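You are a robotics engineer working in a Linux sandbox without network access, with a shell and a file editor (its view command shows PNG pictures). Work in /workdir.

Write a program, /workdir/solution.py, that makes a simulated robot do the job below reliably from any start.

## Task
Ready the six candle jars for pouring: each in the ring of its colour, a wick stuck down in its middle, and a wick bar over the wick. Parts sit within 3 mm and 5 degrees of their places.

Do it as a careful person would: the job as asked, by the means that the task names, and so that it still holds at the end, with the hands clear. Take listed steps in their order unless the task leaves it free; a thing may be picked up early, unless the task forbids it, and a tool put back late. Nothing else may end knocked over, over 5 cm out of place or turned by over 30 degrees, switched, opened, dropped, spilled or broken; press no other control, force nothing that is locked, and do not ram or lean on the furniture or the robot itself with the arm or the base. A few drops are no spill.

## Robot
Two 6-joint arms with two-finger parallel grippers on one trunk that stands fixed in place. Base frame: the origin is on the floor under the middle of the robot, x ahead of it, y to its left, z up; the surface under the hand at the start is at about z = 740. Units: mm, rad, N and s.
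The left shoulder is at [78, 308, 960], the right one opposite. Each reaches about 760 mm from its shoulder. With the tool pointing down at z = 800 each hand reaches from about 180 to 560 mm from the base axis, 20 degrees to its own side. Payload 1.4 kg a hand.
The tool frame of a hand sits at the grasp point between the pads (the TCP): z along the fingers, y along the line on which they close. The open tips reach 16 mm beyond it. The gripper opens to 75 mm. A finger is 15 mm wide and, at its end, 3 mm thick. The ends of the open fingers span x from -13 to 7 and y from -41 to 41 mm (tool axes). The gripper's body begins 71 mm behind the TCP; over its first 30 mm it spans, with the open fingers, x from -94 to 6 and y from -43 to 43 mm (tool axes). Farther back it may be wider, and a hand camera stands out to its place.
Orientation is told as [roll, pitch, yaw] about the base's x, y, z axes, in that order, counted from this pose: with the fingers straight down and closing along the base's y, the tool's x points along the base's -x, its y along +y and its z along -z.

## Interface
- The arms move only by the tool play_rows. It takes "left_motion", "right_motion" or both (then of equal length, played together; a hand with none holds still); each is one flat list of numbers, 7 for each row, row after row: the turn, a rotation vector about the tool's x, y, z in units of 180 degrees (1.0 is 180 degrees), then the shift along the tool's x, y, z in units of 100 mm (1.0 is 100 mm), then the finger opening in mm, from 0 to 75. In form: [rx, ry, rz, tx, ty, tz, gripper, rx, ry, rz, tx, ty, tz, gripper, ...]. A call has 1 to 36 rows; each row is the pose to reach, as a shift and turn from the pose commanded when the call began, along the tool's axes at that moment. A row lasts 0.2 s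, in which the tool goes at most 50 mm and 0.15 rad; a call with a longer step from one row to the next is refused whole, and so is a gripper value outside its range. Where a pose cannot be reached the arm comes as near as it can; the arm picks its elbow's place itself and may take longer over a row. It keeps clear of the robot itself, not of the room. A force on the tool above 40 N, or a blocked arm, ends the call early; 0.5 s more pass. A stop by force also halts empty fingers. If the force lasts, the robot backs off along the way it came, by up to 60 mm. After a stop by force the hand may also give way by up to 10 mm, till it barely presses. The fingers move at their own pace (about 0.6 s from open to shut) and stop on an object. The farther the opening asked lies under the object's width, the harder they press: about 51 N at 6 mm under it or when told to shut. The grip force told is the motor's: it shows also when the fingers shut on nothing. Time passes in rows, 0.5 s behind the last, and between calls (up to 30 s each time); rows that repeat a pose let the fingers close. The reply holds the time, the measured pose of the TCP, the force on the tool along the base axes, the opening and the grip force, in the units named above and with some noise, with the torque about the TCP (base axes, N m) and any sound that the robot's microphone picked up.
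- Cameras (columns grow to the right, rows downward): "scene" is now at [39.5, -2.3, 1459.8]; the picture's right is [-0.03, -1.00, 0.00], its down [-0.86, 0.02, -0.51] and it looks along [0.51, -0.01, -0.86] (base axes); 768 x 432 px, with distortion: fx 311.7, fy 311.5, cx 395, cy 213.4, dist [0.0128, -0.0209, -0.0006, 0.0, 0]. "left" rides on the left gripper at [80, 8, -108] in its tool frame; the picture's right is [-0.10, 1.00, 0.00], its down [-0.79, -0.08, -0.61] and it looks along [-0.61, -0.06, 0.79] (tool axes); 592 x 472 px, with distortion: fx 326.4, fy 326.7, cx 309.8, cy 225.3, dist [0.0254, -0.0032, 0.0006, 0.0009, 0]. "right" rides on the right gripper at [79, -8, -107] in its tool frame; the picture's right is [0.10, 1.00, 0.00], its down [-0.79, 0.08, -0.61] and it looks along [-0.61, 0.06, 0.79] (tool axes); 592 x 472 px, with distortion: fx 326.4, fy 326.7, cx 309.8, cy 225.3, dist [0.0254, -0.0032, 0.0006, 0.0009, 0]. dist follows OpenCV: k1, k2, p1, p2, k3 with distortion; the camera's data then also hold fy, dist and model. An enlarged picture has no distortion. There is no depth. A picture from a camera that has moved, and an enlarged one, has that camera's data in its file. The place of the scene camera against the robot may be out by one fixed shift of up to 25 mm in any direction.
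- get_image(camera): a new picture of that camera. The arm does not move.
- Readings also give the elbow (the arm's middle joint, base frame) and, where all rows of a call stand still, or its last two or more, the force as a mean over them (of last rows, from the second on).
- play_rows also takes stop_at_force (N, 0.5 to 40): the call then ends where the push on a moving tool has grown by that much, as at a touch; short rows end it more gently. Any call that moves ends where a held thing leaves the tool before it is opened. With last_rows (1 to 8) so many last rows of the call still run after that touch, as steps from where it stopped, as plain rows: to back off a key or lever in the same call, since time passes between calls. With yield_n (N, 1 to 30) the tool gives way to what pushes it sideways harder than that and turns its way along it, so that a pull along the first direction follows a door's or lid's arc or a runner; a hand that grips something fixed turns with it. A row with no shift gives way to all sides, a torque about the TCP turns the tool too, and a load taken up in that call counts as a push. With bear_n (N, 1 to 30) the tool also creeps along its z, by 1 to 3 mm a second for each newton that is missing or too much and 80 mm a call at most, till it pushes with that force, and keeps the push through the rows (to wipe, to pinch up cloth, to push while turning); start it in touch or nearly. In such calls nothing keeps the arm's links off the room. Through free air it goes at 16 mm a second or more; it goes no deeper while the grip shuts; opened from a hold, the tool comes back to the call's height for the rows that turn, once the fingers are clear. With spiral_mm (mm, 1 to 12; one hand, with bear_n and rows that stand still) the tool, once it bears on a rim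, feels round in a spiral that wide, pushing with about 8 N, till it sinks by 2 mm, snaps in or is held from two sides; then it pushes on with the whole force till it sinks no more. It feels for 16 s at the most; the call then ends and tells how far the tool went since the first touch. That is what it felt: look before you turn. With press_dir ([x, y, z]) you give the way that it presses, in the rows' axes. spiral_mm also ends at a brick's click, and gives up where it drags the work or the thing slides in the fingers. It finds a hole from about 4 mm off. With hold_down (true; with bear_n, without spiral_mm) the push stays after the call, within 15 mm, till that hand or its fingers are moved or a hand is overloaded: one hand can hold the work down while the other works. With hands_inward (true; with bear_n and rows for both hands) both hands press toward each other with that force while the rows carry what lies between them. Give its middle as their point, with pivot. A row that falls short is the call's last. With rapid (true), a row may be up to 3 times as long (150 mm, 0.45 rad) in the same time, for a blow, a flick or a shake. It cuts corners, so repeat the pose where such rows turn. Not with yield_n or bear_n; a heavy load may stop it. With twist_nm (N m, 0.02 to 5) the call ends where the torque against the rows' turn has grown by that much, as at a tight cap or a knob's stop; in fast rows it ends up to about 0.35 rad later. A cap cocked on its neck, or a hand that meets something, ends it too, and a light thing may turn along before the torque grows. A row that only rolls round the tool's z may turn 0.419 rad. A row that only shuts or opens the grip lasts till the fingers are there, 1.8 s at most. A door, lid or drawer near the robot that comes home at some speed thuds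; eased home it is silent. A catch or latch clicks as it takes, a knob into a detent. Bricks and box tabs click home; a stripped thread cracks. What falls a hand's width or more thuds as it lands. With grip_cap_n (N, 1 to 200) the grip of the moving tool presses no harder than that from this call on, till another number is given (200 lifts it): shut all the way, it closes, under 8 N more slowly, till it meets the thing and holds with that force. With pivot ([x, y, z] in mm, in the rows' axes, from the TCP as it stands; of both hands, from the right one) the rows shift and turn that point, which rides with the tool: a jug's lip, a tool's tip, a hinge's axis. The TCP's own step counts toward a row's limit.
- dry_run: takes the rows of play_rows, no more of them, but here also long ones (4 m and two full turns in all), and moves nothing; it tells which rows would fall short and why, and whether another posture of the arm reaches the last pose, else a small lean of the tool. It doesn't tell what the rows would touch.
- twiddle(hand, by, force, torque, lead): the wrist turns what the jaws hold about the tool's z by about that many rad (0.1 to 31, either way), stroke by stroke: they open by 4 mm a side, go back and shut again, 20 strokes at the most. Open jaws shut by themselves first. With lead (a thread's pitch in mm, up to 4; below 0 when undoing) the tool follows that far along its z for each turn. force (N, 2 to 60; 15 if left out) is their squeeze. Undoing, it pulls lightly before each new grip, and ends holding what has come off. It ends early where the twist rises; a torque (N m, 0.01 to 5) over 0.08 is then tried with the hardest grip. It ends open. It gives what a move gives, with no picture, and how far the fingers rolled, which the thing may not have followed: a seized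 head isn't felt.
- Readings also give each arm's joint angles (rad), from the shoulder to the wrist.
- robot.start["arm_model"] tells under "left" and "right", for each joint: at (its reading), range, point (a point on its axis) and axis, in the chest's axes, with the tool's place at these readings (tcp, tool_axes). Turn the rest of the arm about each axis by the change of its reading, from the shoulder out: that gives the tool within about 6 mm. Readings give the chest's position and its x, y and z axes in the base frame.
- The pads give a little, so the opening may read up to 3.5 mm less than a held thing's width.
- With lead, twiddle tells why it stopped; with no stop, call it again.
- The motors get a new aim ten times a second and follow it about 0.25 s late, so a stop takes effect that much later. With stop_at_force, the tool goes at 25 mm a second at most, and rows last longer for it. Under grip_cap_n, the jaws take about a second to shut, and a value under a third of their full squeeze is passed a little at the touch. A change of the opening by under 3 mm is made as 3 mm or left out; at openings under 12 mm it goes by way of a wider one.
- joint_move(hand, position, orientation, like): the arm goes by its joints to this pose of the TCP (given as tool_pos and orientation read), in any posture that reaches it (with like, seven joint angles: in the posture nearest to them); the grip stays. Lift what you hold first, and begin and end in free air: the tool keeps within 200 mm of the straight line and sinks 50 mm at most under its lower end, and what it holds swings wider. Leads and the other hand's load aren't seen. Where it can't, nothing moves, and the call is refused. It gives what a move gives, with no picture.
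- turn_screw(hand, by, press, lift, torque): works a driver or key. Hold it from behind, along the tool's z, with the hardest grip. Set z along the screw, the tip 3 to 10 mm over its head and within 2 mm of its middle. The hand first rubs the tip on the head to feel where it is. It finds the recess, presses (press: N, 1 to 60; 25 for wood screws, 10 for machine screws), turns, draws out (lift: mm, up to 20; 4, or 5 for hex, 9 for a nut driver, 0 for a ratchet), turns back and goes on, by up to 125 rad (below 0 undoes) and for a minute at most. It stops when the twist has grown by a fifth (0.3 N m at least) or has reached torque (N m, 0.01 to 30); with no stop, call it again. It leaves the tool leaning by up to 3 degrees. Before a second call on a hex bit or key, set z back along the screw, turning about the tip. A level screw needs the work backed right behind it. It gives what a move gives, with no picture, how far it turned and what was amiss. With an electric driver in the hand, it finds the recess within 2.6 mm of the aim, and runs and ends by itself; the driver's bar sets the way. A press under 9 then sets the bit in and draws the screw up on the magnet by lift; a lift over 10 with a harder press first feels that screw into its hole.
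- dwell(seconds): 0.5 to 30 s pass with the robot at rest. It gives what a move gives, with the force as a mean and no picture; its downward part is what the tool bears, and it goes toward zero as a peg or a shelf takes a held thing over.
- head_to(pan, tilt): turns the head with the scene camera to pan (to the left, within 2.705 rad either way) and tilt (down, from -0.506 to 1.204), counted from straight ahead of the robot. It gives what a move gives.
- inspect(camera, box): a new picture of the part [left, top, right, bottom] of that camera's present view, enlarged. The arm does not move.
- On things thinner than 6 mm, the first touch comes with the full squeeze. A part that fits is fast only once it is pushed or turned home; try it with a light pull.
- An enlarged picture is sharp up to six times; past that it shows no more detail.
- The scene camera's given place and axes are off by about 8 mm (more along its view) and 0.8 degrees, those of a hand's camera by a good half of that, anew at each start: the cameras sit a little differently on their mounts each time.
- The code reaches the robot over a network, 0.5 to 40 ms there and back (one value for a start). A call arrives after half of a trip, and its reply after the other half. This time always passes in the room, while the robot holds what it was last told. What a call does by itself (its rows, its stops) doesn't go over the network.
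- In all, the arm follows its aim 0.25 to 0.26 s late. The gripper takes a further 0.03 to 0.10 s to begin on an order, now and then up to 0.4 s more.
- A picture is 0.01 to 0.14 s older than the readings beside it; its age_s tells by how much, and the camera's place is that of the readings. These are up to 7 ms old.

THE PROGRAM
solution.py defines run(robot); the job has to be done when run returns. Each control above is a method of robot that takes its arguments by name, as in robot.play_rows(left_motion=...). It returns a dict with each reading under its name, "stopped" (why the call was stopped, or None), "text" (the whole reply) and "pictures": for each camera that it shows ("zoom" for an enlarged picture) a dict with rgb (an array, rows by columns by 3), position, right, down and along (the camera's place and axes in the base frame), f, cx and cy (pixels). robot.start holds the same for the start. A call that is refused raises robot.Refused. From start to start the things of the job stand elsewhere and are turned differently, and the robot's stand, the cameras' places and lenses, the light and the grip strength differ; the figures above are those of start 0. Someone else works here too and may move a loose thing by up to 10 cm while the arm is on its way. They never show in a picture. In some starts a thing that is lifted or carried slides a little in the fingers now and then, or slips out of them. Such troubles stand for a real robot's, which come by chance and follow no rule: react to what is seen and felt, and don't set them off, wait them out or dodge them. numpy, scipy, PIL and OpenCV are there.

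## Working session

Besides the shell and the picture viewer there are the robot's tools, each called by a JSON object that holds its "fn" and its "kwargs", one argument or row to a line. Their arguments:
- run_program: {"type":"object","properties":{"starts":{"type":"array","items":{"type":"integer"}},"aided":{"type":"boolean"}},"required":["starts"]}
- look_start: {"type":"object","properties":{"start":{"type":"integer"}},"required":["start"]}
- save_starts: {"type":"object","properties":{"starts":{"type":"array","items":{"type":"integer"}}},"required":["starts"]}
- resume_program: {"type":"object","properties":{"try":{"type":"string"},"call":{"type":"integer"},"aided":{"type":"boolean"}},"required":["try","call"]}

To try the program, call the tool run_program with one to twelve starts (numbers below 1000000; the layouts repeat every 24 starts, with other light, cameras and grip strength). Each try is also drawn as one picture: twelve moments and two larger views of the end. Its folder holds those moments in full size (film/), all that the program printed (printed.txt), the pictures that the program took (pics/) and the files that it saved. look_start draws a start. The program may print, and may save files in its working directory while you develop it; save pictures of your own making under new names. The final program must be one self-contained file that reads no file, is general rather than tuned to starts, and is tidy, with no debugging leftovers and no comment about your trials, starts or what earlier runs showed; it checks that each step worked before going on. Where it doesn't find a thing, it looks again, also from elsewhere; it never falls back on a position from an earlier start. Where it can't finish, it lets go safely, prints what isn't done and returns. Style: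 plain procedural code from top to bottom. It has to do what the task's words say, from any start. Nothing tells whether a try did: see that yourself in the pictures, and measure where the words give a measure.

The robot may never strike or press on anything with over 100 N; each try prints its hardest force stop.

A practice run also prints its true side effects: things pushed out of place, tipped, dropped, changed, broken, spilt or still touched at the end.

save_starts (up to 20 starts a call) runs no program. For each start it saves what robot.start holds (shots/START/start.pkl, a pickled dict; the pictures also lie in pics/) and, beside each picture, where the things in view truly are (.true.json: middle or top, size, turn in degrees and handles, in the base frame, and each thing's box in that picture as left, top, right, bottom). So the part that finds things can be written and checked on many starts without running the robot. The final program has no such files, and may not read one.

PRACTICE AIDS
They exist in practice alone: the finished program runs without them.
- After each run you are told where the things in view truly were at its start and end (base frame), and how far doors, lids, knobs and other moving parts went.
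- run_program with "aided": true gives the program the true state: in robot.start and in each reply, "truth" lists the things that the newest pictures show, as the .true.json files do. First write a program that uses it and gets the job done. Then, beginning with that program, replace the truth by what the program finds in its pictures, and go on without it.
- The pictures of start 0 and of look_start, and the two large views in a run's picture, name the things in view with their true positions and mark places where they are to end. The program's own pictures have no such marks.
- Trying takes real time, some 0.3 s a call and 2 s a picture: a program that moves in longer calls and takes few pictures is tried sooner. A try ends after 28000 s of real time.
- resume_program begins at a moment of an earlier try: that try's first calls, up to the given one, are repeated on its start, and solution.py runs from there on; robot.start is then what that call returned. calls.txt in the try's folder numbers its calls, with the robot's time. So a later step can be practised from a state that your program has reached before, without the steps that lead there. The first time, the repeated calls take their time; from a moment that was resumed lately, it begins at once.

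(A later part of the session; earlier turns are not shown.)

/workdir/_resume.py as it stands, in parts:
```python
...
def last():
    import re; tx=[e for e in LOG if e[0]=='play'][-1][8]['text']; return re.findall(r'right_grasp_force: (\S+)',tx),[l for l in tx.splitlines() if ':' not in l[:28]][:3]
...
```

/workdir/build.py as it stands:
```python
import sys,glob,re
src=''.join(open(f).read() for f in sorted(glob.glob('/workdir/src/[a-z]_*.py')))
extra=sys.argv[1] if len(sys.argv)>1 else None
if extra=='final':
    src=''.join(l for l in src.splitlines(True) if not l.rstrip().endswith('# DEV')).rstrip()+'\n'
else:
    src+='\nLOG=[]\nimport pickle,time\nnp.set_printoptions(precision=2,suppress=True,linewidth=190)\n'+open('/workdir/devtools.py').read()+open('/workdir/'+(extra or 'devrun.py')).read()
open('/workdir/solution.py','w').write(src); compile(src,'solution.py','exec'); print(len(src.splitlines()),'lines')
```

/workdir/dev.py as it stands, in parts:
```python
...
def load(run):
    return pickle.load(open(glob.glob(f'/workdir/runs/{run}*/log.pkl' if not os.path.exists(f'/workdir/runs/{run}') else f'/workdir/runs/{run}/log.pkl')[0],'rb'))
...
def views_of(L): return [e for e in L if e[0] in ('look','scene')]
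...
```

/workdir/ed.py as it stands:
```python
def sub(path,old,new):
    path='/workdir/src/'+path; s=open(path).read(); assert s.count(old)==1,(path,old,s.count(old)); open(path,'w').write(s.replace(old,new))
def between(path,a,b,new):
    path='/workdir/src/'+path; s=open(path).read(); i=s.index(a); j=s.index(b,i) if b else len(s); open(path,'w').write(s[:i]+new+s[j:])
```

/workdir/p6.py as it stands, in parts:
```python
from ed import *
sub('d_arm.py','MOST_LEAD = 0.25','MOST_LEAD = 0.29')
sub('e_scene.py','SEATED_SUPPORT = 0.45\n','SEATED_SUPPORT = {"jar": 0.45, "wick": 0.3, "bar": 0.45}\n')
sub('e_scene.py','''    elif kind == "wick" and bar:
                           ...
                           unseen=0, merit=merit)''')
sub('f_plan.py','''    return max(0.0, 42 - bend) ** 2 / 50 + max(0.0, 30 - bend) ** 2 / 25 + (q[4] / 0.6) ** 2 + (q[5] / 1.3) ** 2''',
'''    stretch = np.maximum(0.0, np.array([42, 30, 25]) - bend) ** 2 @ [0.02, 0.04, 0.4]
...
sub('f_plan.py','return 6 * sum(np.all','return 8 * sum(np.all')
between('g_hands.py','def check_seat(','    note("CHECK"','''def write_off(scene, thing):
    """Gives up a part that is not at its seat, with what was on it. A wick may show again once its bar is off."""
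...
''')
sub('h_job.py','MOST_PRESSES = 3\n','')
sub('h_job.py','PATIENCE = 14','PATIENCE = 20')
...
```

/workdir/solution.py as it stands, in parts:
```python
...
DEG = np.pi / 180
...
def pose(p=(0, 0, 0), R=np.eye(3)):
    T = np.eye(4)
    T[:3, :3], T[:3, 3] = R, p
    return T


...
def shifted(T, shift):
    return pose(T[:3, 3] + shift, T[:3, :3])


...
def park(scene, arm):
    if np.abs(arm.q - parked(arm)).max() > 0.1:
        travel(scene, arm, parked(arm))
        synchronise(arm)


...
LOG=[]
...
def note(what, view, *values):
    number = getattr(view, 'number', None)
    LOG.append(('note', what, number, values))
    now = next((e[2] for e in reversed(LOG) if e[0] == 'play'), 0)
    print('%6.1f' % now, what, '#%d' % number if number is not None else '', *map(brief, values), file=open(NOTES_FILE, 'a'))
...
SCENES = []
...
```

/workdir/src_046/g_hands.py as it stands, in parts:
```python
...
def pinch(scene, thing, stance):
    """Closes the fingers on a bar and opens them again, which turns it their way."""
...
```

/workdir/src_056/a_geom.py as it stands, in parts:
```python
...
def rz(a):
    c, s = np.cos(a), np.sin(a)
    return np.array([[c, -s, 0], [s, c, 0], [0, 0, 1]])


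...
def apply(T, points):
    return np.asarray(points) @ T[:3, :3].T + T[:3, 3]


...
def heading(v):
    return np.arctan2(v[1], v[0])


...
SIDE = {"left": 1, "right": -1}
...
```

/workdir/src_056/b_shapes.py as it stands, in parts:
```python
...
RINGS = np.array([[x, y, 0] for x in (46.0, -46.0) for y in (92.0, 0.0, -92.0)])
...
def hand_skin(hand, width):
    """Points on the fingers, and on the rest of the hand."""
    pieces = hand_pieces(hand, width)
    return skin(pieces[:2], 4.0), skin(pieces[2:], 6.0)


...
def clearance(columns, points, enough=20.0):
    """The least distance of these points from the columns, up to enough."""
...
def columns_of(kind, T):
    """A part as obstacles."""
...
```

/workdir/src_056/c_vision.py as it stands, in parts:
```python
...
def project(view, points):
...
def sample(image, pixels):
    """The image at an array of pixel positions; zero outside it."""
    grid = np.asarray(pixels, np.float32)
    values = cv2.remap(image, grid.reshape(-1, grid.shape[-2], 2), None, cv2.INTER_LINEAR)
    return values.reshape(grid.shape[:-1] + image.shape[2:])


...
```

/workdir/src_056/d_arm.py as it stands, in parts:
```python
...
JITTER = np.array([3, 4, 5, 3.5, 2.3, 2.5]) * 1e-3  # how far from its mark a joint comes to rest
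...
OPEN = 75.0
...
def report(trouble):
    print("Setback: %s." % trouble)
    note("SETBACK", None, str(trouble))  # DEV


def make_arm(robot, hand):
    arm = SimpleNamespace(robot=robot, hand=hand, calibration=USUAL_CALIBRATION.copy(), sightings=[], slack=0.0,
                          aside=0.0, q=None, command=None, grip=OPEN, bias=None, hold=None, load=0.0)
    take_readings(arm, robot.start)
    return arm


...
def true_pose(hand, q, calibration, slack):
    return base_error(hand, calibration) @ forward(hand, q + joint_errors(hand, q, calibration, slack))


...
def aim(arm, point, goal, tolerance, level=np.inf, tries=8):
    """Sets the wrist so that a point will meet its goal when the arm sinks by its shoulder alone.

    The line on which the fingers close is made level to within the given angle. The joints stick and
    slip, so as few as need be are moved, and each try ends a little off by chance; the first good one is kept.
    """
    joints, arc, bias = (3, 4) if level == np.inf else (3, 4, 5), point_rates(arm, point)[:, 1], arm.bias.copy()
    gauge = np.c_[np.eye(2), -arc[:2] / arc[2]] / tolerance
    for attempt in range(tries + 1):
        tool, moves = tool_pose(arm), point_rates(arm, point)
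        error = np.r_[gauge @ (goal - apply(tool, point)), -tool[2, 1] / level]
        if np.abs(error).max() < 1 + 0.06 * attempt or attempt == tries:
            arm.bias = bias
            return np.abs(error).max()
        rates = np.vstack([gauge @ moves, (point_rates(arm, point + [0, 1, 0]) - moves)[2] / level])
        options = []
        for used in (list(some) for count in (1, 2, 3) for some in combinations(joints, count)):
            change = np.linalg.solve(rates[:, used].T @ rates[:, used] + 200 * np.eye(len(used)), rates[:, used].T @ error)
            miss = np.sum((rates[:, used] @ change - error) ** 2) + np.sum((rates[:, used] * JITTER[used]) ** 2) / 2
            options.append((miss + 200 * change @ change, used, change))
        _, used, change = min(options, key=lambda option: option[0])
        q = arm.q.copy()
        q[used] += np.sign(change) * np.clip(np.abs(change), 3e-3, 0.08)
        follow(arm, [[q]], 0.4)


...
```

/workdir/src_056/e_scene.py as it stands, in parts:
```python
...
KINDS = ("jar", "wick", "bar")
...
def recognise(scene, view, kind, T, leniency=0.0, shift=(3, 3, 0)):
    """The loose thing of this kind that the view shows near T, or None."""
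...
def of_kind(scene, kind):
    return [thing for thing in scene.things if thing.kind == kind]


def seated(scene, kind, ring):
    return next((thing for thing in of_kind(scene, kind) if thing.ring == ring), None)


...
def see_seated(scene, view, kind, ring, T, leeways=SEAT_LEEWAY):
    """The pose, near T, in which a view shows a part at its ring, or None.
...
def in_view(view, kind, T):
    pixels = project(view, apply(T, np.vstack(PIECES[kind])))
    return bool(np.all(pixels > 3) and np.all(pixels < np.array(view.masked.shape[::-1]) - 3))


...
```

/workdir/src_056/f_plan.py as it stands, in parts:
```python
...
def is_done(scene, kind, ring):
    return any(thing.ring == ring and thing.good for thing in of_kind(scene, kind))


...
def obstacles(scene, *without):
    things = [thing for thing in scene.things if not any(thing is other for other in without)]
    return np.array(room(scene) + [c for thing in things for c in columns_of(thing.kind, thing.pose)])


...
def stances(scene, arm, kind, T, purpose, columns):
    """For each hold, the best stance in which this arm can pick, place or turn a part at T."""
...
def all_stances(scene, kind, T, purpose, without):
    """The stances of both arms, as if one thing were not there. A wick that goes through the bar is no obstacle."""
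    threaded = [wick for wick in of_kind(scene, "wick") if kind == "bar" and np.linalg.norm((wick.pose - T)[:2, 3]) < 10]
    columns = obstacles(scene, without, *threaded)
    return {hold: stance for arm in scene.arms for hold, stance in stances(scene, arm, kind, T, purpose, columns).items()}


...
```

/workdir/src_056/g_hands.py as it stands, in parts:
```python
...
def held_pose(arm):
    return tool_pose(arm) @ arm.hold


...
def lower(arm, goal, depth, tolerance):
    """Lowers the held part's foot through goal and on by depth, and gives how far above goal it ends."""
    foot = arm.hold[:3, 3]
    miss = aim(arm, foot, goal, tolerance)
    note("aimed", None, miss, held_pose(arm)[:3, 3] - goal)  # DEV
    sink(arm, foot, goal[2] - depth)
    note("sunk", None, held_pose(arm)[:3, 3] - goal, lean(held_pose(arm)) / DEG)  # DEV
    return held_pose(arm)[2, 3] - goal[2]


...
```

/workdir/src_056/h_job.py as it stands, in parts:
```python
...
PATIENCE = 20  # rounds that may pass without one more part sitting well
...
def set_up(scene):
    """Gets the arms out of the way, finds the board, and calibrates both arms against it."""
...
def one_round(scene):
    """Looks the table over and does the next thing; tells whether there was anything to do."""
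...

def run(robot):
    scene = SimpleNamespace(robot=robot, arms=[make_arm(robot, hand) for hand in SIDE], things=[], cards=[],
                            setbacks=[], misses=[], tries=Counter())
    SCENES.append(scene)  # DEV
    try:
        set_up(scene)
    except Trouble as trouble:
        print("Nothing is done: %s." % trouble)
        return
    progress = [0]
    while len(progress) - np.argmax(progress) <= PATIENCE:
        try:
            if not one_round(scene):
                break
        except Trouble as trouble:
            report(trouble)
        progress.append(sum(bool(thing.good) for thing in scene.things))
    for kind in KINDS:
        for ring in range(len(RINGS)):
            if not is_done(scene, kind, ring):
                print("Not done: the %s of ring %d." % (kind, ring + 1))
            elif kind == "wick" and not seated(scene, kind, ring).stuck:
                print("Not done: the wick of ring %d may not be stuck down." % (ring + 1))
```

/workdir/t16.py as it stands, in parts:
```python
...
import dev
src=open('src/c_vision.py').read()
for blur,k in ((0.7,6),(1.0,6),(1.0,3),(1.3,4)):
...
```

```bash
cd /workdir && cat > t119.py <<'EOF'
from dev import *
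np.set_printoptions(precision=1,suppress=True,linewidth=220,sign=' ',floatmode='fixed')
rows=[]
for run in sorted(glob.glob('runs/056_*')):
    L=load(run[5:]); V=views_of(L); meas={}; last={}; cur=None; done=False
    for e in L:
        if e[0]=='start truth': done=True
        if e[0]!='note': continue
        if e[1]=='measure' and not done and V[e[2]][0]=='look':
            kind,ring,_,shift,turn,ln=e[3]
            if kind=='wick':
                meas[ring]=(e[2],shift)
                if ring in last and len(last[ring]['after'])<2: last[ring]['after'].append((e[2],shift))
            if kind=='bar':
                if ring in last and last[ring]['bar1'] is None: last[ring]['bar1']=np.r_[shift[:2],turn]
                meas['bar',ring]=np.r_[shift[:2],turn]
        if e[1]=='PRESSED': last[e[3][0]]=dict(d=e[3][1],before=meas[e[3][0]],after=[],bar0=meas.get(('bar',e[3][0])),bar1=None)
        if e[1]=='RESULT' and e[3][1] is not None:
            r=last[e[3][0]]; n,s0=r['before']; n1,s1=r['after'][0]
            tool=V[n][5]; H=rz(heading(-tool[:3,0]))
            move=(s1-s0)@H; d=r['d']
            bar=(r['bar1']-r['bar0']) if r['bar0'] is not None and r['bar1'] is not None else np.full(3,np.nan)
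            rows.append((abs(move[1]),'%s/%d %s move across %.2f drift %s resid %.2f bar moved %s side %s'%(run[-2:],e[3][0],'ok  ' if e[3][1] else 'FAIL',move[1],d['drift'][:2],move[1]-d['drift'][1],bar,(r['after'][1][1]-s1)[:2] if len(r['after'])>1 else None)))
for r in sorted(rows): print(r[1])
EOF
python3 t119.py
```

```text
90/0 ok   move across -0.00 drift [ 0.9 -0.1] resid 0.05 bar moved [ 0.2  0.0  0.3] side [-0.5  0.2]
92/1 ok   move across 0.02 drift [ 0.6  0.7] resid -0.65 bar moved [ 0.4 -0.5 -2.0] side [-1.0 -0.6]
91/2 ok   move across 0.02 drift [ 0.5 -0.1] resid 0.13 bar moved [ 0.2  0.1 -0.4] side [-0.4 -0.2]
89/0 ok   move across -0.02 drift [ 1.4 -0.1] resid 0.12 bar moved [ 0.1  0.0  0.3] side [-0.7  0.5]
93/4 ok   move across 0.02 drift [ 0.6  0.8] resid -0.82 bar moved [-0.8 -0.2  0.9] side [-0.2  0.2]
87/0 ok   move across -0.03 drift [-1.6  0.4] resid -0.45 bar moved [-1.2  0.2 -0.4] side [ 0.4 -0.4]
95/5 ok   move across -0.04 drift [ 1.1  0.8] resid -0.87 bar moved [ 0.5  0.0 -0.5] side [-0.5  0.0]
94/5 ok   move across -0.04 drift [-0.4  0.3] resid -0.33 bar moved [ 0.1  0.8 -0.4] side [ 0.6  0.4]
86/5 ok   move across 0.04 drift [ 0.4  0.5] resid -0.49 bar moved [ 0.4 -0.1  0.1] side [ 0.0  0.0]
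91/5 ok   move across -0.04 drift [ 0.2 -0.2] resid 0.15 bar moved [ 0.2 -0.0 -0.1] side [-0.2 -0.1]
90/1 ok   move across -0.05 drift [ 0.6  0.7] resid -0.76 bar moved [ 0.9  0.2 -0.2] side [-0.4  0.1]
85/0 ok   move across 0.06 drift [ 1.2 -0.5] resid 0.53 bar moved [ 1.0  0.3 -0.1] side [-0.5  0.2]
93/0 FAIL move across -0.06 drift [ 1.4  0.1] resid -0.15 bar moved [ 0.2  0.1  0.1] side [-0.6  0.4]
84/5 ok   move across 0.08 drift [ 0.2 -0.4] resid 0.50 bar moved [-0.0 -0.1  2.0] side [-0.2  0.2]
94/4 ok   move across -0.10 drift [ 0.0 -0.5] resid 0.41 bar moved [-0.5 -0.2 -0.5] side [-0.6 -0.5]
84/2 ok   move across -0.10 drift [ 0.4  0.2] resid -0.30 bar moved [-0.4 -0.0 -0.7] side [-1.5 -1.2]
86/3 ok   move across -0.10 drift [ 0.4  0.1] resid -0.19 bar moved [-1.0  0.5  0.2] side [-0.2  0.2]
95/2 ok   move across -0.11 drift [ 0.5  0.1] resid -0.24 bar moved [-0.1  0.1 -0.5] side [-0.3 -0.1]
88/5 ok   move across -0.11 drift [ 0.7 -0.3] resid 0.22 bar moved [ 0.1 -0.2  0.8] side [-0.4 -0.1]
95/4 ok   move across 0.12 drift [ 0.3  0.3] resid -0.15 bar moved [-0.2 -0.1 -0.2] side [-0.4 -0.3]
94/0 ok   move across -0.14 drift [ 0.8 -0.2] resid 0.06 bar moved [-2.3 -0.1 -1.3] side [-0.5  0.6]
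86/2 ok   move across 0.15 drift [ 0.2  0.3] resid -0.12 bar moved [ 0.9  0.2  0.2] side [-0.1 -0.1]
84/4 ok   move across -0.19 drift [ 0.3 -0.1] resid -0.08 bar moved [ 0.4  0.0  0.9] side [-0.7  0.4]
87/2 ok   move across -0.22 drift [ 0.4  0.3] resid -0.49 bar moved [ 0.8  0.1 -0.1] side [-0.8 -0.2]
91/1 ok   move across 0.23 drift [ 1.1 -0.1] resid 0.33 bar moved [-0.2 -0.1 -0.2] side [-0.5 -0.4]
94/1 ok   move across -0.24 drift [-1.0  0.4] resid -0.68 bar moved [ 0.3  0.6  0.1] side [ 0.4 -0.3]
90/5 ok   move across 0.24 drift [ 0.8 -0.1] resid 0.32 bar moved [-0.1  0.5 -0.4] side [-0.6 -0.4]
86/4 ok   move across -0.25 drift [-0.0 -0.3] resid 0.07 bar moved [-0.4 -0.2  0.2] side [-0.2  0.2]
87/3 ok   move across 0.26 drift [ 1.4  0.1] resid 0.12 bar moved [-0.5  0.4 -0.4] side [-0.7 -0.5]
85/5 ok   move across 0.27 drift [ 0.2 -0.8] resid 1.10 bar moved [-0.1  0.3  0.2] side [-0.2  0.2]
90/2 ok   move across 0.28 drift [ 1.2 -0.4] resid 0.66 bar moved [ 0.1 -0.1 -0.6] side [-0.6 -0.4]
93/2 FAIL move across 0.28 drift [ 0.5  0.6] resid -0.29 bar moved [-0.4  0.4 -0.3] side [-0.9 -0.3]
84/0 ok   move across 0.30 drift [ 0.8 -0.3] resid 0.57 bar moved [-1.4 -0.1 -0.1] side [-0.2  0.2]
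92/4 ok   move across -0.32 drift [ 0.3 -0.4] resid 0.10 bar moved [ 1.4 -0.3  2.3] side [ 0.1  0.1]
94/2 ok   move across 0.32 drift [ 0.7  0.4] resid -0.06 bar moved [ 0.3  0.7 -0.3] side [-0.7 -0.5]
88/0 ok   move across -0.32 drift [ 1.1 -0.7] resid 0.37 bar moved [ 0.6  0.1  0.0] side [-0.5  0.4]
95/0 ok   move across -0.33 drift [ 0.8  0.8] resid -1.13 bar moved [ 1.8 -1.0 -0.1] side [-0.5  0.3]
92/3 ok   move across 0.33 drift [ 0.5  0.2] resid 0.18 bar moved [ 0.7 -0.1  2.6] side [-0.1  0.1]
92/2 ok   move across -0.35 drift [ 0.6 -0.2] resid -0.11 bar moved [ 0.5  0.0 -0.2] side [-0.4 -0.1]
89/3 ok   move across -0.35 drift [ 0.1 -0.3] resid -0.07 bar moved [ 2.1 -0.6 -0.7] side [-0.8  0.6]
90/4 ok   move across 0.38 drift [ 0.5 -0.3] resid 0.65 bar moved [-0.4 -0.1 -0.2] side [-0.4 -0.4]
89/4 ok   move across 0.39 drift [ 0.2 -0.3] resid 0.70 bar moved [-0.3  0.9 -0.0] side [-0.3  0.3]
92/5 ok   move across 0.39 drift [ 1.1 -0.1] resid 0.49 bar moved [ nan  nan  nan] side [ 0.3  0.2]
87/1 ok   move across -0.40 drift [ 1.1  0.3] resid -0.70 bar moved [-0.3  0.4 -0.3] side [-0.8 -0.5]
89/1 ok   move across -0.43 drift [ 0.3 -0.3] resid -0.09 bar moved [ 1.6 -0.9 -0.2] side [-0.3  0.3]
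85/2 ok   move across -0.48 drift [-1.0 -0.1] resid -0.38 bar moved [ 0.7  0.3 -0.1] side [-0.0 -0.0]
91/0 ok   move across -0.48 drift [ 1.0  0.3] resid -0.77 bar moved [-0.3  0.2  0.2] side [-0.5  0.3]
89/5 ok   move across 0.49 drift [ 0.1  0.1] resid 0.41 bar moved [ 0.1  0.3  0.1] side [-0.2  0.0]
91/3 ok   move across 0.50 drift [ 0.5 -0.1] resid 0.59 bar moved [-0.1 -0.2 -0.0] side [-0.1  0.2]
85/3 ok   move across 0.53 drift [ 0.9 -0.5] resid 0.99 bar moved [ 0.2 -0.6  0.1] side [-0.2  0.1]
87/5 ok   move across -0.61 drift [ 0.5  0.5] resid -1.13 bar moved [ 0.5 -0.0  0.2] side [-0.2 -0.0]
93/1 ok   move across -0.63 drift [-0.2 -0.2] resid -0.48 bar moved [-0.1  0.0  0.3] side [-0.6  0.4]
95/1 ok   move across 0.67 drift [-0.3 -0.0] resid 0.67 bar moved [ 0.2 -0.3 -0.2] side [-0.1 -0.1]
85/1 ok   move across -0.70 drift [-0.5 -0.3] resid -0.41 bar moved [ 1.3 -0.6  0.5] side [-1.1  0.5]
93/5 ok   move across -0.82 drift [ 0.4  0.4] resid -1.25 bar moved [ 0.3  0.2  0.2] side [-0.3 -0.1]
88/3 FAIL move across -0.94 drift [ 0.5  0.0] resid -0.99 bar moved [ 1.4 -0.1 -0.2] side [ 0.6 -0.6]
88/1 ok   move across -0.96 drift [ 0.4 -0.3] resid -0.62 bar moved [ 0.4 -1.0  0.1] side [-0.5  0.6]
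84/1 ok   move across -1.32 drift [ 0.7 -0.1] resid -1.25 bar moved [ 0.4  0.6 -0.0] side [-0.6  0.5]
```

```bash
cd /workdir && cat > t120.py <<'EOF'
from dev import *
np.set_printoptions(precision=1,suppress=True,linewidth=220,sign=' ',floatmode='fixed')
rows=[]
for run in sorted(glob.glob('runs/056_*')):
    L=load(run[5:]); th=[e for e in L if e[0]=='things'][-1]; things,board,cards,poster,cals=pickle.loads(th[1]); cal=dict(zip(SIDE,cals))
    cols={}
    for t in things:
        if t.ring is not None and t.kind in('wick','bar'): cols[t.ring,t.kind]=np.array(columns_of(t.kind,t.pose))
    state={}; prev={}; phase='job'; own=None
    for e in L:
        if e[0]=='start truth': phase='test'
        if e[0]=='note' and e[1]=='PRESSED': state[e[3][0]]={'wait':True,'job':[(99,0)]*2,'test':[(99,0)]*2}
        if e[0]=='note' and e[1]=='SIDE' and e[3][0] in state: state[e[3][0]]['wait']=False
        if e[0]=='note' and e[1]=='RESULT':
            r=e[3][0]
            if e[3][1] is not None:
                s=state[r]; rows.append((min(s['job'])[0],'%s/%d %s job wick %.0f@%d bar %.0f@%d | test wick %.0f@%d bar %.0f@%d'%(run[-2:],r,'ok  ' if e[3][1] else 'FAIL',*s['job'][0],*s['job'][1],*s['test'][0],*s['test'][1])))
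            state.pop(r,None)
        if e[0]=='play':
            hand,q=e[1],e[4]; q0=prev.get(hand,q); prev[hand]=q
            qs=[q] if np.abs(q-q0).max()>0.3 else np.linspace(q0,q,4)[1:]
            for qq in qs:
                T=true_pose(hand,qq,cal[hand],0.0)
                if T[2,3]>960: continue
                pts=apply(T,np.vstack(hand_skin(hand,float(round(e[6]/4)*4))))
                for r,s in state.items():
                    if s['wait']: continue
                    if phase=='test' and np.linalg.norm((T[:3,3]-apply(board,RINGS[r]))[:2])<50: continue
                    for k,kind in enumerate(('wick','bar')):
                        if (r,kind) in cols:
                            s[phase]=list(s[phase]); s[phase][k]=min(s[phase][k],(clearance(cols[r,kind],pts,60.0),e[2]))
for r in sorted(rows): print(r[1])
EOF
time python3 t120.py
```

```text
86/2 ok   job wick 30@1618 bar 10@1622 | test wick 39@1769 bar 27@1770
95/2 ok   job wick 54@1719 bar 24@1512 | test wick 39@1781 bar 29@1783
86/4 ok   job wick 43@1660 bar 26@1659 | test wick 60@1724 bar 37@1731
87/2 ok   job wick 33@1122 bar 26@1121 | test wick 37@1505 bar 26@1507
91/2 ok   job wick 48@1327 bar 28@1257 | test wick 39@1391 bar 29@1392
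84/2 ok   job wick 60@1270 bar 30@1276 | test wick 40@1699 bar 27@1741
85/0 ok   job wick 45@1121 bar 33@1121 | test wick 39@1544 bar 25@1544
88/3 FAIL job wick 46@1389 bar 33@1390 | test wick 99@0 bar 99@0
93/2 FAIL job wick 34@1322 bar 34@1124 | test wick 38@1386 bar 25@1387
93/0 FAIL job wick 46@988 bar 34@981 | test wick 39@1345 bar 25@1431
90/0 ok   job wick 40@1246 bar 35@1026 | test wick 39@1476 bar 28@1477
89/3 ok   job wick 53@1405 bar 35@1407 | test wick 99@0 bar 99@0
89/4 ok   job wick 48@1423 bar 36@1423 | test wick 60@1475 bar 43@1526
85/3 ok   job wick 59@1402 bar 36@1402 | test wick 99@0 bar 99@0
94/0 ok   job wick 51@1269 bar 36@1103 | test wick 37@1474 bar 27@1474
86/3 ok   job wick 58@1583 bar 37@1658 | test wick 99@0 bar 99@0
91/3 ok   job wick 58@1186 bar 37@1186 | test wick 99@0 bar 99@0
84/4 ok   job wick 57@1569 bar 37@1569 | test wick 60@1652 bar 40@1700
89/0 ok   job wick 49@1065 bar 37@1065 | test wick 41@1479 bar 26@1567
94/2 ok   job wick 53@1453 bar 39@1288 | test wick 38@1518 bar 26@1560
84/0 ok   job wick 52@1336 bar 39@1138 | test wick 40@1656 bar 27@1657
88/0 ok   job wick 53@1036 bar 40@1038 | test wick 40@1503 bar 24@1589
95/4 ok   job wick 60@1653 bar 40@1680 | test wick 60@1734 bar 42@1784
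85/2 ok   job wick 60@1269 bar 41@1432 | test wick 44@1587 bar 27@1630
91/1 ok   job wick 60@974 bar 41@1021 | test wick 41@1435 bar 30@1435
90/1 ok   job wick 60@1097 bar 42@1148 | test wick 41@1568 bar 27@1570
92/1 ok   job wick 51@1608 bar 42@1348 | test wick 42@1912 bar 26@1912
92/3 ok   job wick 60@1539 bar 42@1563 | test wick 60@1841 bar 60@1841
84/1 ok   job wick 52@1488 bar 42@1210 | test wick 42@1740 bar 28@1741
87/3 ok   job wick 60@1189 bar 42@1234 | test wick 60@1471 bar 60@1471
94/4 ok   job wick 60@1368 bar 42@1427 | test wick 60@1470 bar 41@1520
87/1 ok   job wick 50@1242 bar 42@1030 | test wick 39@1547 bar 29@1549
95/1 ok   job wick 59@1638 bar 43@1476 | test wick 39@1823 bar 25@1824
89/1 ok   job wick 60@1087 bar 43@1145 | test wick 40@1566 bar 28@1567
93/1 ok   job wick 58@1255 bar 43@1068 | test wick 39@1430 bar 25@1431
90/4 ok   job wick 60@1386 bar 43@1438 | test wick 60@1472 bar 43@1523
85/1 ok   job wick 54@1410 bar 43@1244 | test wick 40@1630 bar 28@1630
90/2 ok   job wick 52@1454 bar 44@1316 | test wick 42@1520 bar 28@1570
87/0 ok   job wick 60@895 bar 44@959 | test wick 41@1465 bar 28@1465
95/0 ok   job wick 55@1563 bar 44@1392 | test wick 38@1739 bar 27@1824
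88/1 ok   job wick 58@1294 bar 44@1103 | test wick 39@1588 bar 27@1589
91/0 ok   job wick 60@892 bar 44@918 | test wick 38@1349 bar 26@1351
93/4 ok   job wick 60@1269 bar 45@1315 | test wick 60@1341 bar 41@1346
94/1 ok   job wick 60@1127 bar 45@1176 | test wick 40@1559 bar 26@1560
92/2 ok   job wick 60@1398 bar 49@1401 | test wick 60@1829 bar 56@1872
92/5 ok   job wick 52@1208 bar 99@0 | test wick 60@1829 bar 99@0
92/4 ok   job wick 60@1629 bar 60@1629 | test wick 41@1873 bar 9@1873
84/5 ok   job wick 99@0 bar 99@0 | test wick 60@1652 bar 60@1652
85/5 ok   job wick 99@0 bar 99@0 | test wick 60@1540 bar 60@1540
86/5 ok   job wick 99@0 bar 99@0 | test wick 60@1724 bar 60@1724
87/5 ok   job wick 99@0 bar 99@0 | test wick 60@1460 bar 60@1460
88/5 ok   job wick 99@0 bar 99@0 | test wick 60@1501 bar 60@1501
89/5 ok   job wick 99@0 bar 99@0 | test wick 60@1475 bar 60@1475
90/5 ok   job wick 99@0 bar 99@0 | test wick 60@1472 bar 60@1472
91/5 ok   job wick 99@0 bar 99@0 | test wick 60@1345 bar 60@1345
93/5 ok   job wick 99@0 bar 99@0 | test wick 60@1341 bar 60@1341
94/5 ok   job wick 99@0 bar 99@0 | test wick 60@1470 bar 60@1470
95/5 ok   job wick 99@0 bar 99@0 | test wick 57@1798 bar 60@1734
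real	0m54.046s
user	0m53.993s
sys	0m0.216s
```

```bash
cd /workdir && python3 build.py final && awk 'length > 120 {print FILENAME": "FNR": "length": "$0}' solution.py; cat lint.py; grep -n "DEV\|note(\|LOG\|pickle\|time\." solution.py; cat ed.py
```

```text
2182 lines
solution.py: 349: 123:         focal=np.array([picture["f"], picture.get("fy") or picture["f"]]), middle=np.array([picture["cx"], picture["cy"]]))
solution.py: 688: 123:             change = np.linalg.solve(rates[:, used].T @ rates[:, used] + 200 * np.eye(len(used)), rates[:, used].T @ error)
solution.py: 976: 124:     places = places[np.concatenate([sample(busy, project(view, part + mark)) for part in np.array_split(places, 8)]) > 0.22]
solution.py: 1044: 122:     return [] if wrong_end or np.linalg.norm(shade) < 0.06 else np.flatnonzero(hues @ hues[np.argmax(hues @ shade)] > 0.9)
solution.py: 1089: 121:     """The pose of a bar that has one end of its boss on the jar's rim, if that fits the view better than a level one."""
solution.py: 1151: 122:     seen = see_seated(scene, view, kind, ring, shifted(seated(scene, kind, ring).pose, error) if known else goal, leeways)
solution.py: 1189: 125:     return [recognise(scene, view, kind, T, leniency) for view, poses in view_poses for T in poses if in_view(view, kind, T)]
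solution.py: 1357: 121:     threaded = [wick for wick in of_kind(scene, "wick") if kind == "bar" and np.linalg.norm((wick.pose - T)[:2, 3]) < 10]
solution.py: 1359: 122:     return {hold: stance for arm in scene.arms for hold, stance in stances(scene, arm, kind, T, purpose, columns).items()}
solution.py: 1389: 122:                 best[hold] = SimpleNamespace(arm=arm, hold=hold, part=part, tool=tool, lift=lift, opening=OPEN, cost=cost)
solution.py: 1407: 122:     """The best stance for pinching a seated wick's end. At some tilts the wrist can't be levelled without shifting it."""
solution.py: 1448: 123:                                     cost=picks[hold].cost + places[hold].cost + extra) for hold in picks if hold in places)
solution.py: 1460: 121:     return [pose(place, rz(yaw * DEG)) for place in spots[:8] for yaw in ((0, 40, -40) if thing.kind == "bar" else (0,))]
solution.py: 1478: 121:     """The best move toward standing a fallen jar on a free spot; it may first have to be laid down another way round."""
solution.py: 1508: 122:     pinches, options = sorted(all_stances(scene, "bar", thing.pose, "turn", thing).values(), key=lambda way: way.cost), []
solution.py: 1511: 123:         options.append(SimpleNamespace(thing=thing, pick=stance, place=None, ring=None, cost=stance.cost + min(then, 200)))
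import symtable,sys,builtins,ast
src=open('solution.py').read()
top=symtable.symtable(src,'s','exec')
defined={s.get_name() for s in top.get_symbols() if s.is_assigned() or s.is_imported() or s.is_namespace()}|set(dir(builtins))
used=set()
def walk(t):
    for s in t.get_symbols():
        if s.is_global() and s.is_referenced():
            used.add(s.get_name())
            if s.get_name() not in defined: print('undefined',s.get_name(),'in',t.get_name())
        if t.get_type()=='function' and s.is_local() and not s.is_referenced() and s.get_name()!='_' and not any(s.get_name() in [x.get_name() for x in c.get_symbols()] for c in t.get_children()): print('unused local',s.get_name(),'in',t.get_name())
    for c in t.get_children(): walk(c)
walk(top)
used|={n.id for n in ast.walk(ast.parse(src)) if isinstance(n,ast.Name) and isinstance(n.ctx,ast.Load)}
print('unused:',sorted(s.get_name() for s in top.get_symbols() if s.get_name() not in used))
print('long lines:',[i+1 for i,l in enumerate(src.splitlines()) if len(l)>125])
def sub(path,old,new):
    path='/workdir/src/'+path; s=open(path).read(); assert s.count(old)==1,(path,old,s.count(old)); open(path,'w').write(s.replace(old,new))
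def between(path,a,b,new):
    path='/workdir/src/'+path; s=open(path).read(); i=s.index(a); j=s.index(b,i) if b else len(s); open(path,'w').write(s[:i]+new+s[j:])
```

```bash
cd /workdir && cat > p8.py <<'EOF'
from ed import *
sub('c_vision.py','''        focal=np.array([picture["f"], picture.get("fy") or picture["f"]]), middle=np.array([picture["cx"], picture["cy"]]))''',
'''        focal=np.array([picture["f"], picture.get("fy") or picture["f"]]),
        middle=np.array([picture["cx"], picture["cy"]]))''')
sub('d_arm.py','''            change = np.linalg.solve(rates[:, used].T @ rates[:, used] + 200 * np.eye(len(used)), rates[:, used].T @ error)
            miss = np.sum((rates[:, used] @ change - error) ** 2) + np.sum((rates[:, used] * JITTER[used]) ** 2) / 2
''','''            effect = rates[:, used]
            change = np.linalg.solve(effect.T @ effect + 200 * np.eye(len(used)), effect.T @ error)
            miss = np.sum((effect @ change - error) ** 2) + np.sum((effect * JITTER[used]) ** 2) / 2
''')
sub('e_scene.py','''    places = places[np.concatenate([sample(busy, project(view, part + mark)) for part in np.array_split(places, 8)]) > 0.22]
''','''    shown = [sample(busy, project(view, part + mark)) for part in np.array_split(places, 8)]
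    places = places[np.concatenate(shown) > 0.22]
''')
sub('e_scene.py','''    return [] if wrong_end or np.linalg.norm(shade) < 0.06 else np.flatnonzero(hues @ hues[np.argmax(hues @ shade)] > 0.9)
''','''    if wrong_end or np.linalg.norm(shade) < 0.06:
        return []
    return np.flatnonzero(hues @ hues[np.argmax(hues @ shade)] > 0.9)
''')
sub('e_scene.py','''"""The pose of a bar that has one end of its boss on the jar's rim, if that fits the view better than a level one."""''',
'''"""The pose of a bar with one end of its boss on the jar's rim, if that fits the view better than a level one."""''')
sub('e_scene.py','''    seen = see_seated(scene, view, kind, ring, shifted(seated(scene, kind, ring).pose, error) if known else goal, leeways)
''','''    expected = shifted(seated(scene, kind, ring).pose, error) if known else goal
    seen = see_seated(scene, view, kind, ring, expected, leeways)
''')
sub('e_scene.py','''    return [recognise(scene, view, kind, T, leniency) for view, poses in view_poses for T in poses if in_view(view, kind, T)]
''','''    return [recognise(scene, view, kind, T, leniency)
            for view, poses in view_poses for T in poses if in_view(view, kind, T)]
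''')
sub('f_plan.py','''    threaded = [wick for wick in of_kind(scene, "wick") if kind == "bar" and np.linalg.norm((wick.pose - T)[:2, 3]) < 10]
    columns = obstacles(scene, without, *threaded)
    return {hold: stance for arm in scene.arms for hold, stance in stances(scene, arm, kind, T, purpose, columns).items()}
''','''    wicks = of_kind(scene, "wick") if kind == "bar" else []
    columns = obstacles(scene, without, *(wick for wick in wicks if np.linalg.norm((wick.pose - T)[:2, 3]) < 10))
    return {hold: stance for arm in scene.arms
            for hold, stance in stances(scene, arm, kind, T, purpose, columns).items()}
''')
sub('f_plan.py','''                best[hold] = SimpleNamespace(arm=arm, hold=hold, part=part, tool=tool, lift=lift, opening=OPEN, cost=cost)
''','''                best[hold] = SimpleNamespace(arm=arm, hold=hold, part=part, tool=tool, lift=lift, opening=OPEN,
                                             cost=cost)
''')
sub('f_plan.py','''"""The best stance for pinching a seated wick's end. At some tilts the wrist can't be levelled without shifting it."""''',
'''"""The best stance for pinching a seated wick's end. At some tilts, levelling the wrist would shift the pinch."""''')
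sub('f_plan.py','''                                    cost=picks[hold].cost + places[hold].cost + extra) for hold in picks if hold in places)
''','''                                    cost=picks[hold].cost + places[hold].cost + extra)
                    for hold in picks if hold in places)
''')
sub('f_plan.py','''    return [pose(place, rz(yaw * DEG)) for place in spots[:8] for yaw in ((0, 40, -40) if thing.kind == "bar" else (0,))]
''','''    yaws = (0, 40, -40) if thing.kind == "bar" else (0,)
    return [pose(place, rz(yaw * DEG)) for place in spots[:8] for yaw in yaws]
''')
sub('f_plan.py','''"""The best move toward standing a fallen jar on a free spot; it may first have to be laid down another way round."""''',
'''"""The best move toward standing a fallen jar on a free spot; it may first have to be laid another way round."""''')
sub('f_plan.py','''    pinches, options = sorted(all_stances(scene, "bar", thing.pose, "turn", thing).values(), key=lambda way: way.cost), []
''','''    pinches = sorted(all_stances(scene, "bar", thing.pose, "turn", thing).values(), key=lambda way: way.cost)
    options = []
''')
sub('f_plan.py','''        options.append(SimpleNamespace(thing=thing, pick=stance, place=None, ring=None, cost=stance.cost + min(then, 200)))
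''','''        cost = stance.cost + min(then, 200)
        options.append(SimpleNamespace(thing=thing, pick=stance, place=None, ring=None, cost=cost))
''')
between('h_job.py','def run(robot):',None,'''def finish(scene):
    """Takes the hands clear of the work, and tells what is not done."""
    for arm in scene.arms:
        try:
            park(scene, arm)
        except Trouble as trouble:
            report(trouble)
    for kind, ring in product(KINDS, range(len(RINGS))):
        if not is_done(scene, kind, ring):
            print("Not done: the %s of ring %d." % (kind, ring + 1))
        elif kind == "wick" and not seated(scene, kind, ring).stuck:
            print("Not done: the wick of ring %d may not be stuck down." % (ring + 1))


def run(robot):
    scene = SimpleNamespace(robot=robot, arms=[make_arm(robot, hand) for hand in SIDE], things=[], cards=[],
                            setbacks=[], misses=[], tries=Counter())
    SCENES.append(scene)  # DEV
    try:
        set_up(scene)
    except Trouble as trouble:
        print("Nothing is done: %s." % trouble)
        return
    progress = [0]
    while len(progress) - np.argmax(progress) <= PATIENCE:
        try:
            if not one_round(scene):
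                break
        except Trouble as trouble:
            report(trouble)
        progress.append(sum(bool(thing.good) for thing in scene.things))
    finish(scene)
''')
EOF
python3 p8.py && python3 build.py final && awk 'length > 120 {print FILENAME": "FNR": "length": "$0}' solution.py; python3 lint.py; sed -n 1,20p solution.py; cat t60.py | head -60; grep -n "def \|^[A-Z]" solution.py | wc -l
```

```text
2204 lines
unused local half in block
unused local low in block
unused local high in block
unused local width in hand_pieces
unused local profile in hand_pieces
unused local side in hand_pieces
unused local low in flanks
unused local high in flanks
unused local spacing in flanks
unused local spread in flanks
unused local eye in block_edges
unused local .0 in genexpr
unused local .0 in genexpr
unused local hand in eased
unused local marks in eased
unused local arm in straight
unused local .0 in genexpr
unused local calibration in residuals
unused local band in find_board
unused local .0 in genexpr
unused local mark in busy_places
unused local busy in busy_places
unused local T in in_front
unused local distance in in_front
unused local tangents in stands_out
unused local .0 in genexpr
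unused local .0 in genexpr
unused local .0 in genexpr
unused local .0 in genexpr
unused local kind in of_kind
unused local .0 in genexpr
unused local .0 in genexpr
unused local view in perched_bar
unused local level in perched_bar
unused local hidden in perched_bar
unused local scene in finds
unused local kind in finds
unused local leniency in finds
unused local places in survey
unused local .0 in genexpr
unused local without in obstacles
unused local .0 in genexpr
unused local .0 in genexpr
unused local ends in ways_round
unused local .0 in genexpr
unused local purpose in all_stances
unused local columns in all_stances
unused local .0 in genexpr
unused local tilt in ways_to_right
unused local axes in ways_to_right
unused local x in ways_to_right
unused local y in ways_to_right
unused local .0 in genexpr
unused local .0 in genexpr
unused local .0 in genexpr
unused local .0 in genexpr
unused local yaws in free_spots
unused local .0 in genexpr
unused local .0 in genexpr
unused local .0 in genexpr
unused local centre in in_the_way
unused local below in in_the_way
unused local .0 in genexpr
unused local .0 in genexpr
unused local .0 in genexpr
unused local .0 in genexpr
unused local .0 in genexpr
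unused local kind in open_rings
unused local .0 in genexpr
unused local .0 in genexpr
unused local .0 in genexpr
unused local .0 in genexpr
unused local .0 in genexpr
unused local .0 in genexpr
unused local .0 in genexpr
unused local miss in lower
unused local lost in write_off
unused local .0 in genexpr
unused local scene in wicks_to_press
unused local .0 in genexpr
unused local .0 in genexpr
unused: ['run']
long lines: []
"""Ready six candle jars: jars into their rings, wicks into the jars, bars over the wicks.

Units are mm, rad and N. A pose is a 4 x 4 matrix. The world is the robot's base frame, tied to
the ring board: both arms and the scene camera are calibrated against its rings.
"""
from collections import Counter
from functools import lru_cache
from itertools import combinations, product
from types import SimpleNamespace

import cv2
import numpy as np
from scipy.optimize import least_squares
from scipy.spatial import ConvexHull
from scipy.spatial.transform import Rotation

# ---------------------------------------------------------------- geometry

DEG = np.pi / 180
EZ = np.array([0.0, 0.0, 1.0])
from dev import *
from multiprocessing import Pool
def plan(k):
    s=first_scene(k); out=[]; t0=time.process_time()
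    if DX is not None:
        tr=truth(k); off=np.median([min(((t.pose[:2,3]-x['centre'][:2]) for x in tr if 'tab' in x['name']),key=np.linalg.norm) for t in s.things if t.kind=='wick'],axis=0)
        for a in s.arms: a.calibration=USUAL_CALIBRATION.copy(); a.calibration[:2]=off+[DX,0]; a.calibration[8]=DX/4.2*DEG
    if not FULL: fill(s)
    for n in range(40):
        m=(preparing_move(s) if open_rings(s,'jar') else None) or next(filter(None,(next_move(s,kk) for kk in KINDS)),None)
        if m is None: break
        t=m.thing; arm=m.pick.arm; arm.q=parked(arm); arm.grip=m.pick.opening
        tl=round(np.arccos(-m.pick.tool[2,2])/DEG); bend=elbow_bend(joints_for(arm,m.pick.tool))/DEG
        if m.place is None: out.append('TURN:%d/t%do%db%d'%(m.pick.cost,tl,m.pick.hold[2] if m.pick.hold else -1,bend)); t.pose=m.pick.part; s.setbacks.append(m.pick.tool); continue
        roll=lean(m.place.part)/DEG
        if m.ring is None: out.append('%s-%s:%d/t%do%db%d'%(t.kind[0],arm.hand[0],m.pick.cost,tl,m.pick.hold[2],bend))
        else: out.append('%s%s%s:%d+%d%s'%(t.kind[0],m.ring,arm.hand[0],m.pick.cost,m.place.cost,'r%d'%round(roll) if roll>1 else ''))
        if m.ring is None: t.pose=m.place.part
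        else: t.pose,t.ring,t.good=seat(s,t.kind,m.ring),m.ring,True
    if BRIEF: return '%d:%d%s'%(k,sum(bool(t.good) for t in s.things),''.join(' [%s %s]'%(t.kind,t.pose[:2,3].round()) for t in s.things if not t.good and t.kind==next(kk for kk in KINDS if open_rings(s,kk))))+''.join(' %s%s'%(kk,open_rings(s,kk)) for kk in KINDS if open_rings(s,kk))
    return '%d %.0fs %d %s'%(k,time.process_time()-t0,sum(bool(t.good) for t in s.things),' '.join(out))
FULL='full' in sys.argv; DX=next((float(a[3:]) for a in sys.argv if a.startswith('dx=')),None); BRIEF='brief' in sys.argv
ks=[int(a) for a in sys.argv[1:] if a.isdigit()] or range(24)
with Pool(2) as p:
    for line in p.imap(plan,ks): print(line)
289
```

```bash
cd /workdir && cat > p9.py <<'EOF'
from ed import *
sub('g_hands.py','''    miss = aim(arm, foot, goal, tolerance)
    note("aimed", None, miss, held_pose(arm)[:3, 3] - goal)  # DEV
''','''    aim(arm, foot, goal, tolerance)
    note("aimed", None, held_pose(arm)[:3, 3] - goal)  # DEV
''')
sub('d_arm.py','''            arm.bias = bias
            return np.abs(error).max()
''','''            arm.bias = bias
            return
''')
EOF
python3 p9.py && grep -n "aim(" src/*.py && python3 build.py final && python3 lint.py | grep -v "unused local"; python3 -m pyflakes solution.py 2>&1 | head; timeout 300 python3 t60.py full brief 3 20; cp -r src src_057
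```

```text
src/d_arm.py:167:def aim(arm, point, goal, tolerance, level=np.inf, tries=8):
src/g_hands.py:86:    aim(arm, TCP, stance.tool[:3, 3], 1.0)
src/g_hands.py:178:    aim(arm, foot, goal, tolerance)
src/g_hands.py:330:        aim(arm, point, end, 0.45, 0.2 * DEG)
2204 lines
unused: ['run']
long lines: []
python3.13: No module named pyflakes
3:18
20:18
```

```bash
cd /workdir && python3 build.py final && tail -22 solution.py && grep -c "note(\|LOG\|open(" solution.py
```

```text
2204 lines
            print("Not done: the %s of ring %d." % (kind, ring + 1))
        elif kind == "wick" and not seated(scene, kind, ring).stuck:
            print("Not done: the wick of ring %d may not be stuck down." % (ring + 1))


def run(robot):
    scene = SimpleNamespace(robot=robot, arms=[make_arm(robot, hand) for hand in SIDE], things=[], cards=[],
                            setbacks=[], misses=[], tries=Counter())
    try:
        set_up(scene)
    except Trouble as trouble:
        print("Nothing is done: %s." % trouble)
        return
    progress = [0]
    while len(progress) - np.argmax(progress) <= PATIENCE:
        try:
            if not one_round(scene):
                break
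        except Trouble as trouble:
            report(trouble)
        progress.append(sum(bool(thing.good) for thing in scene.things))
    finish(scene)
0
```

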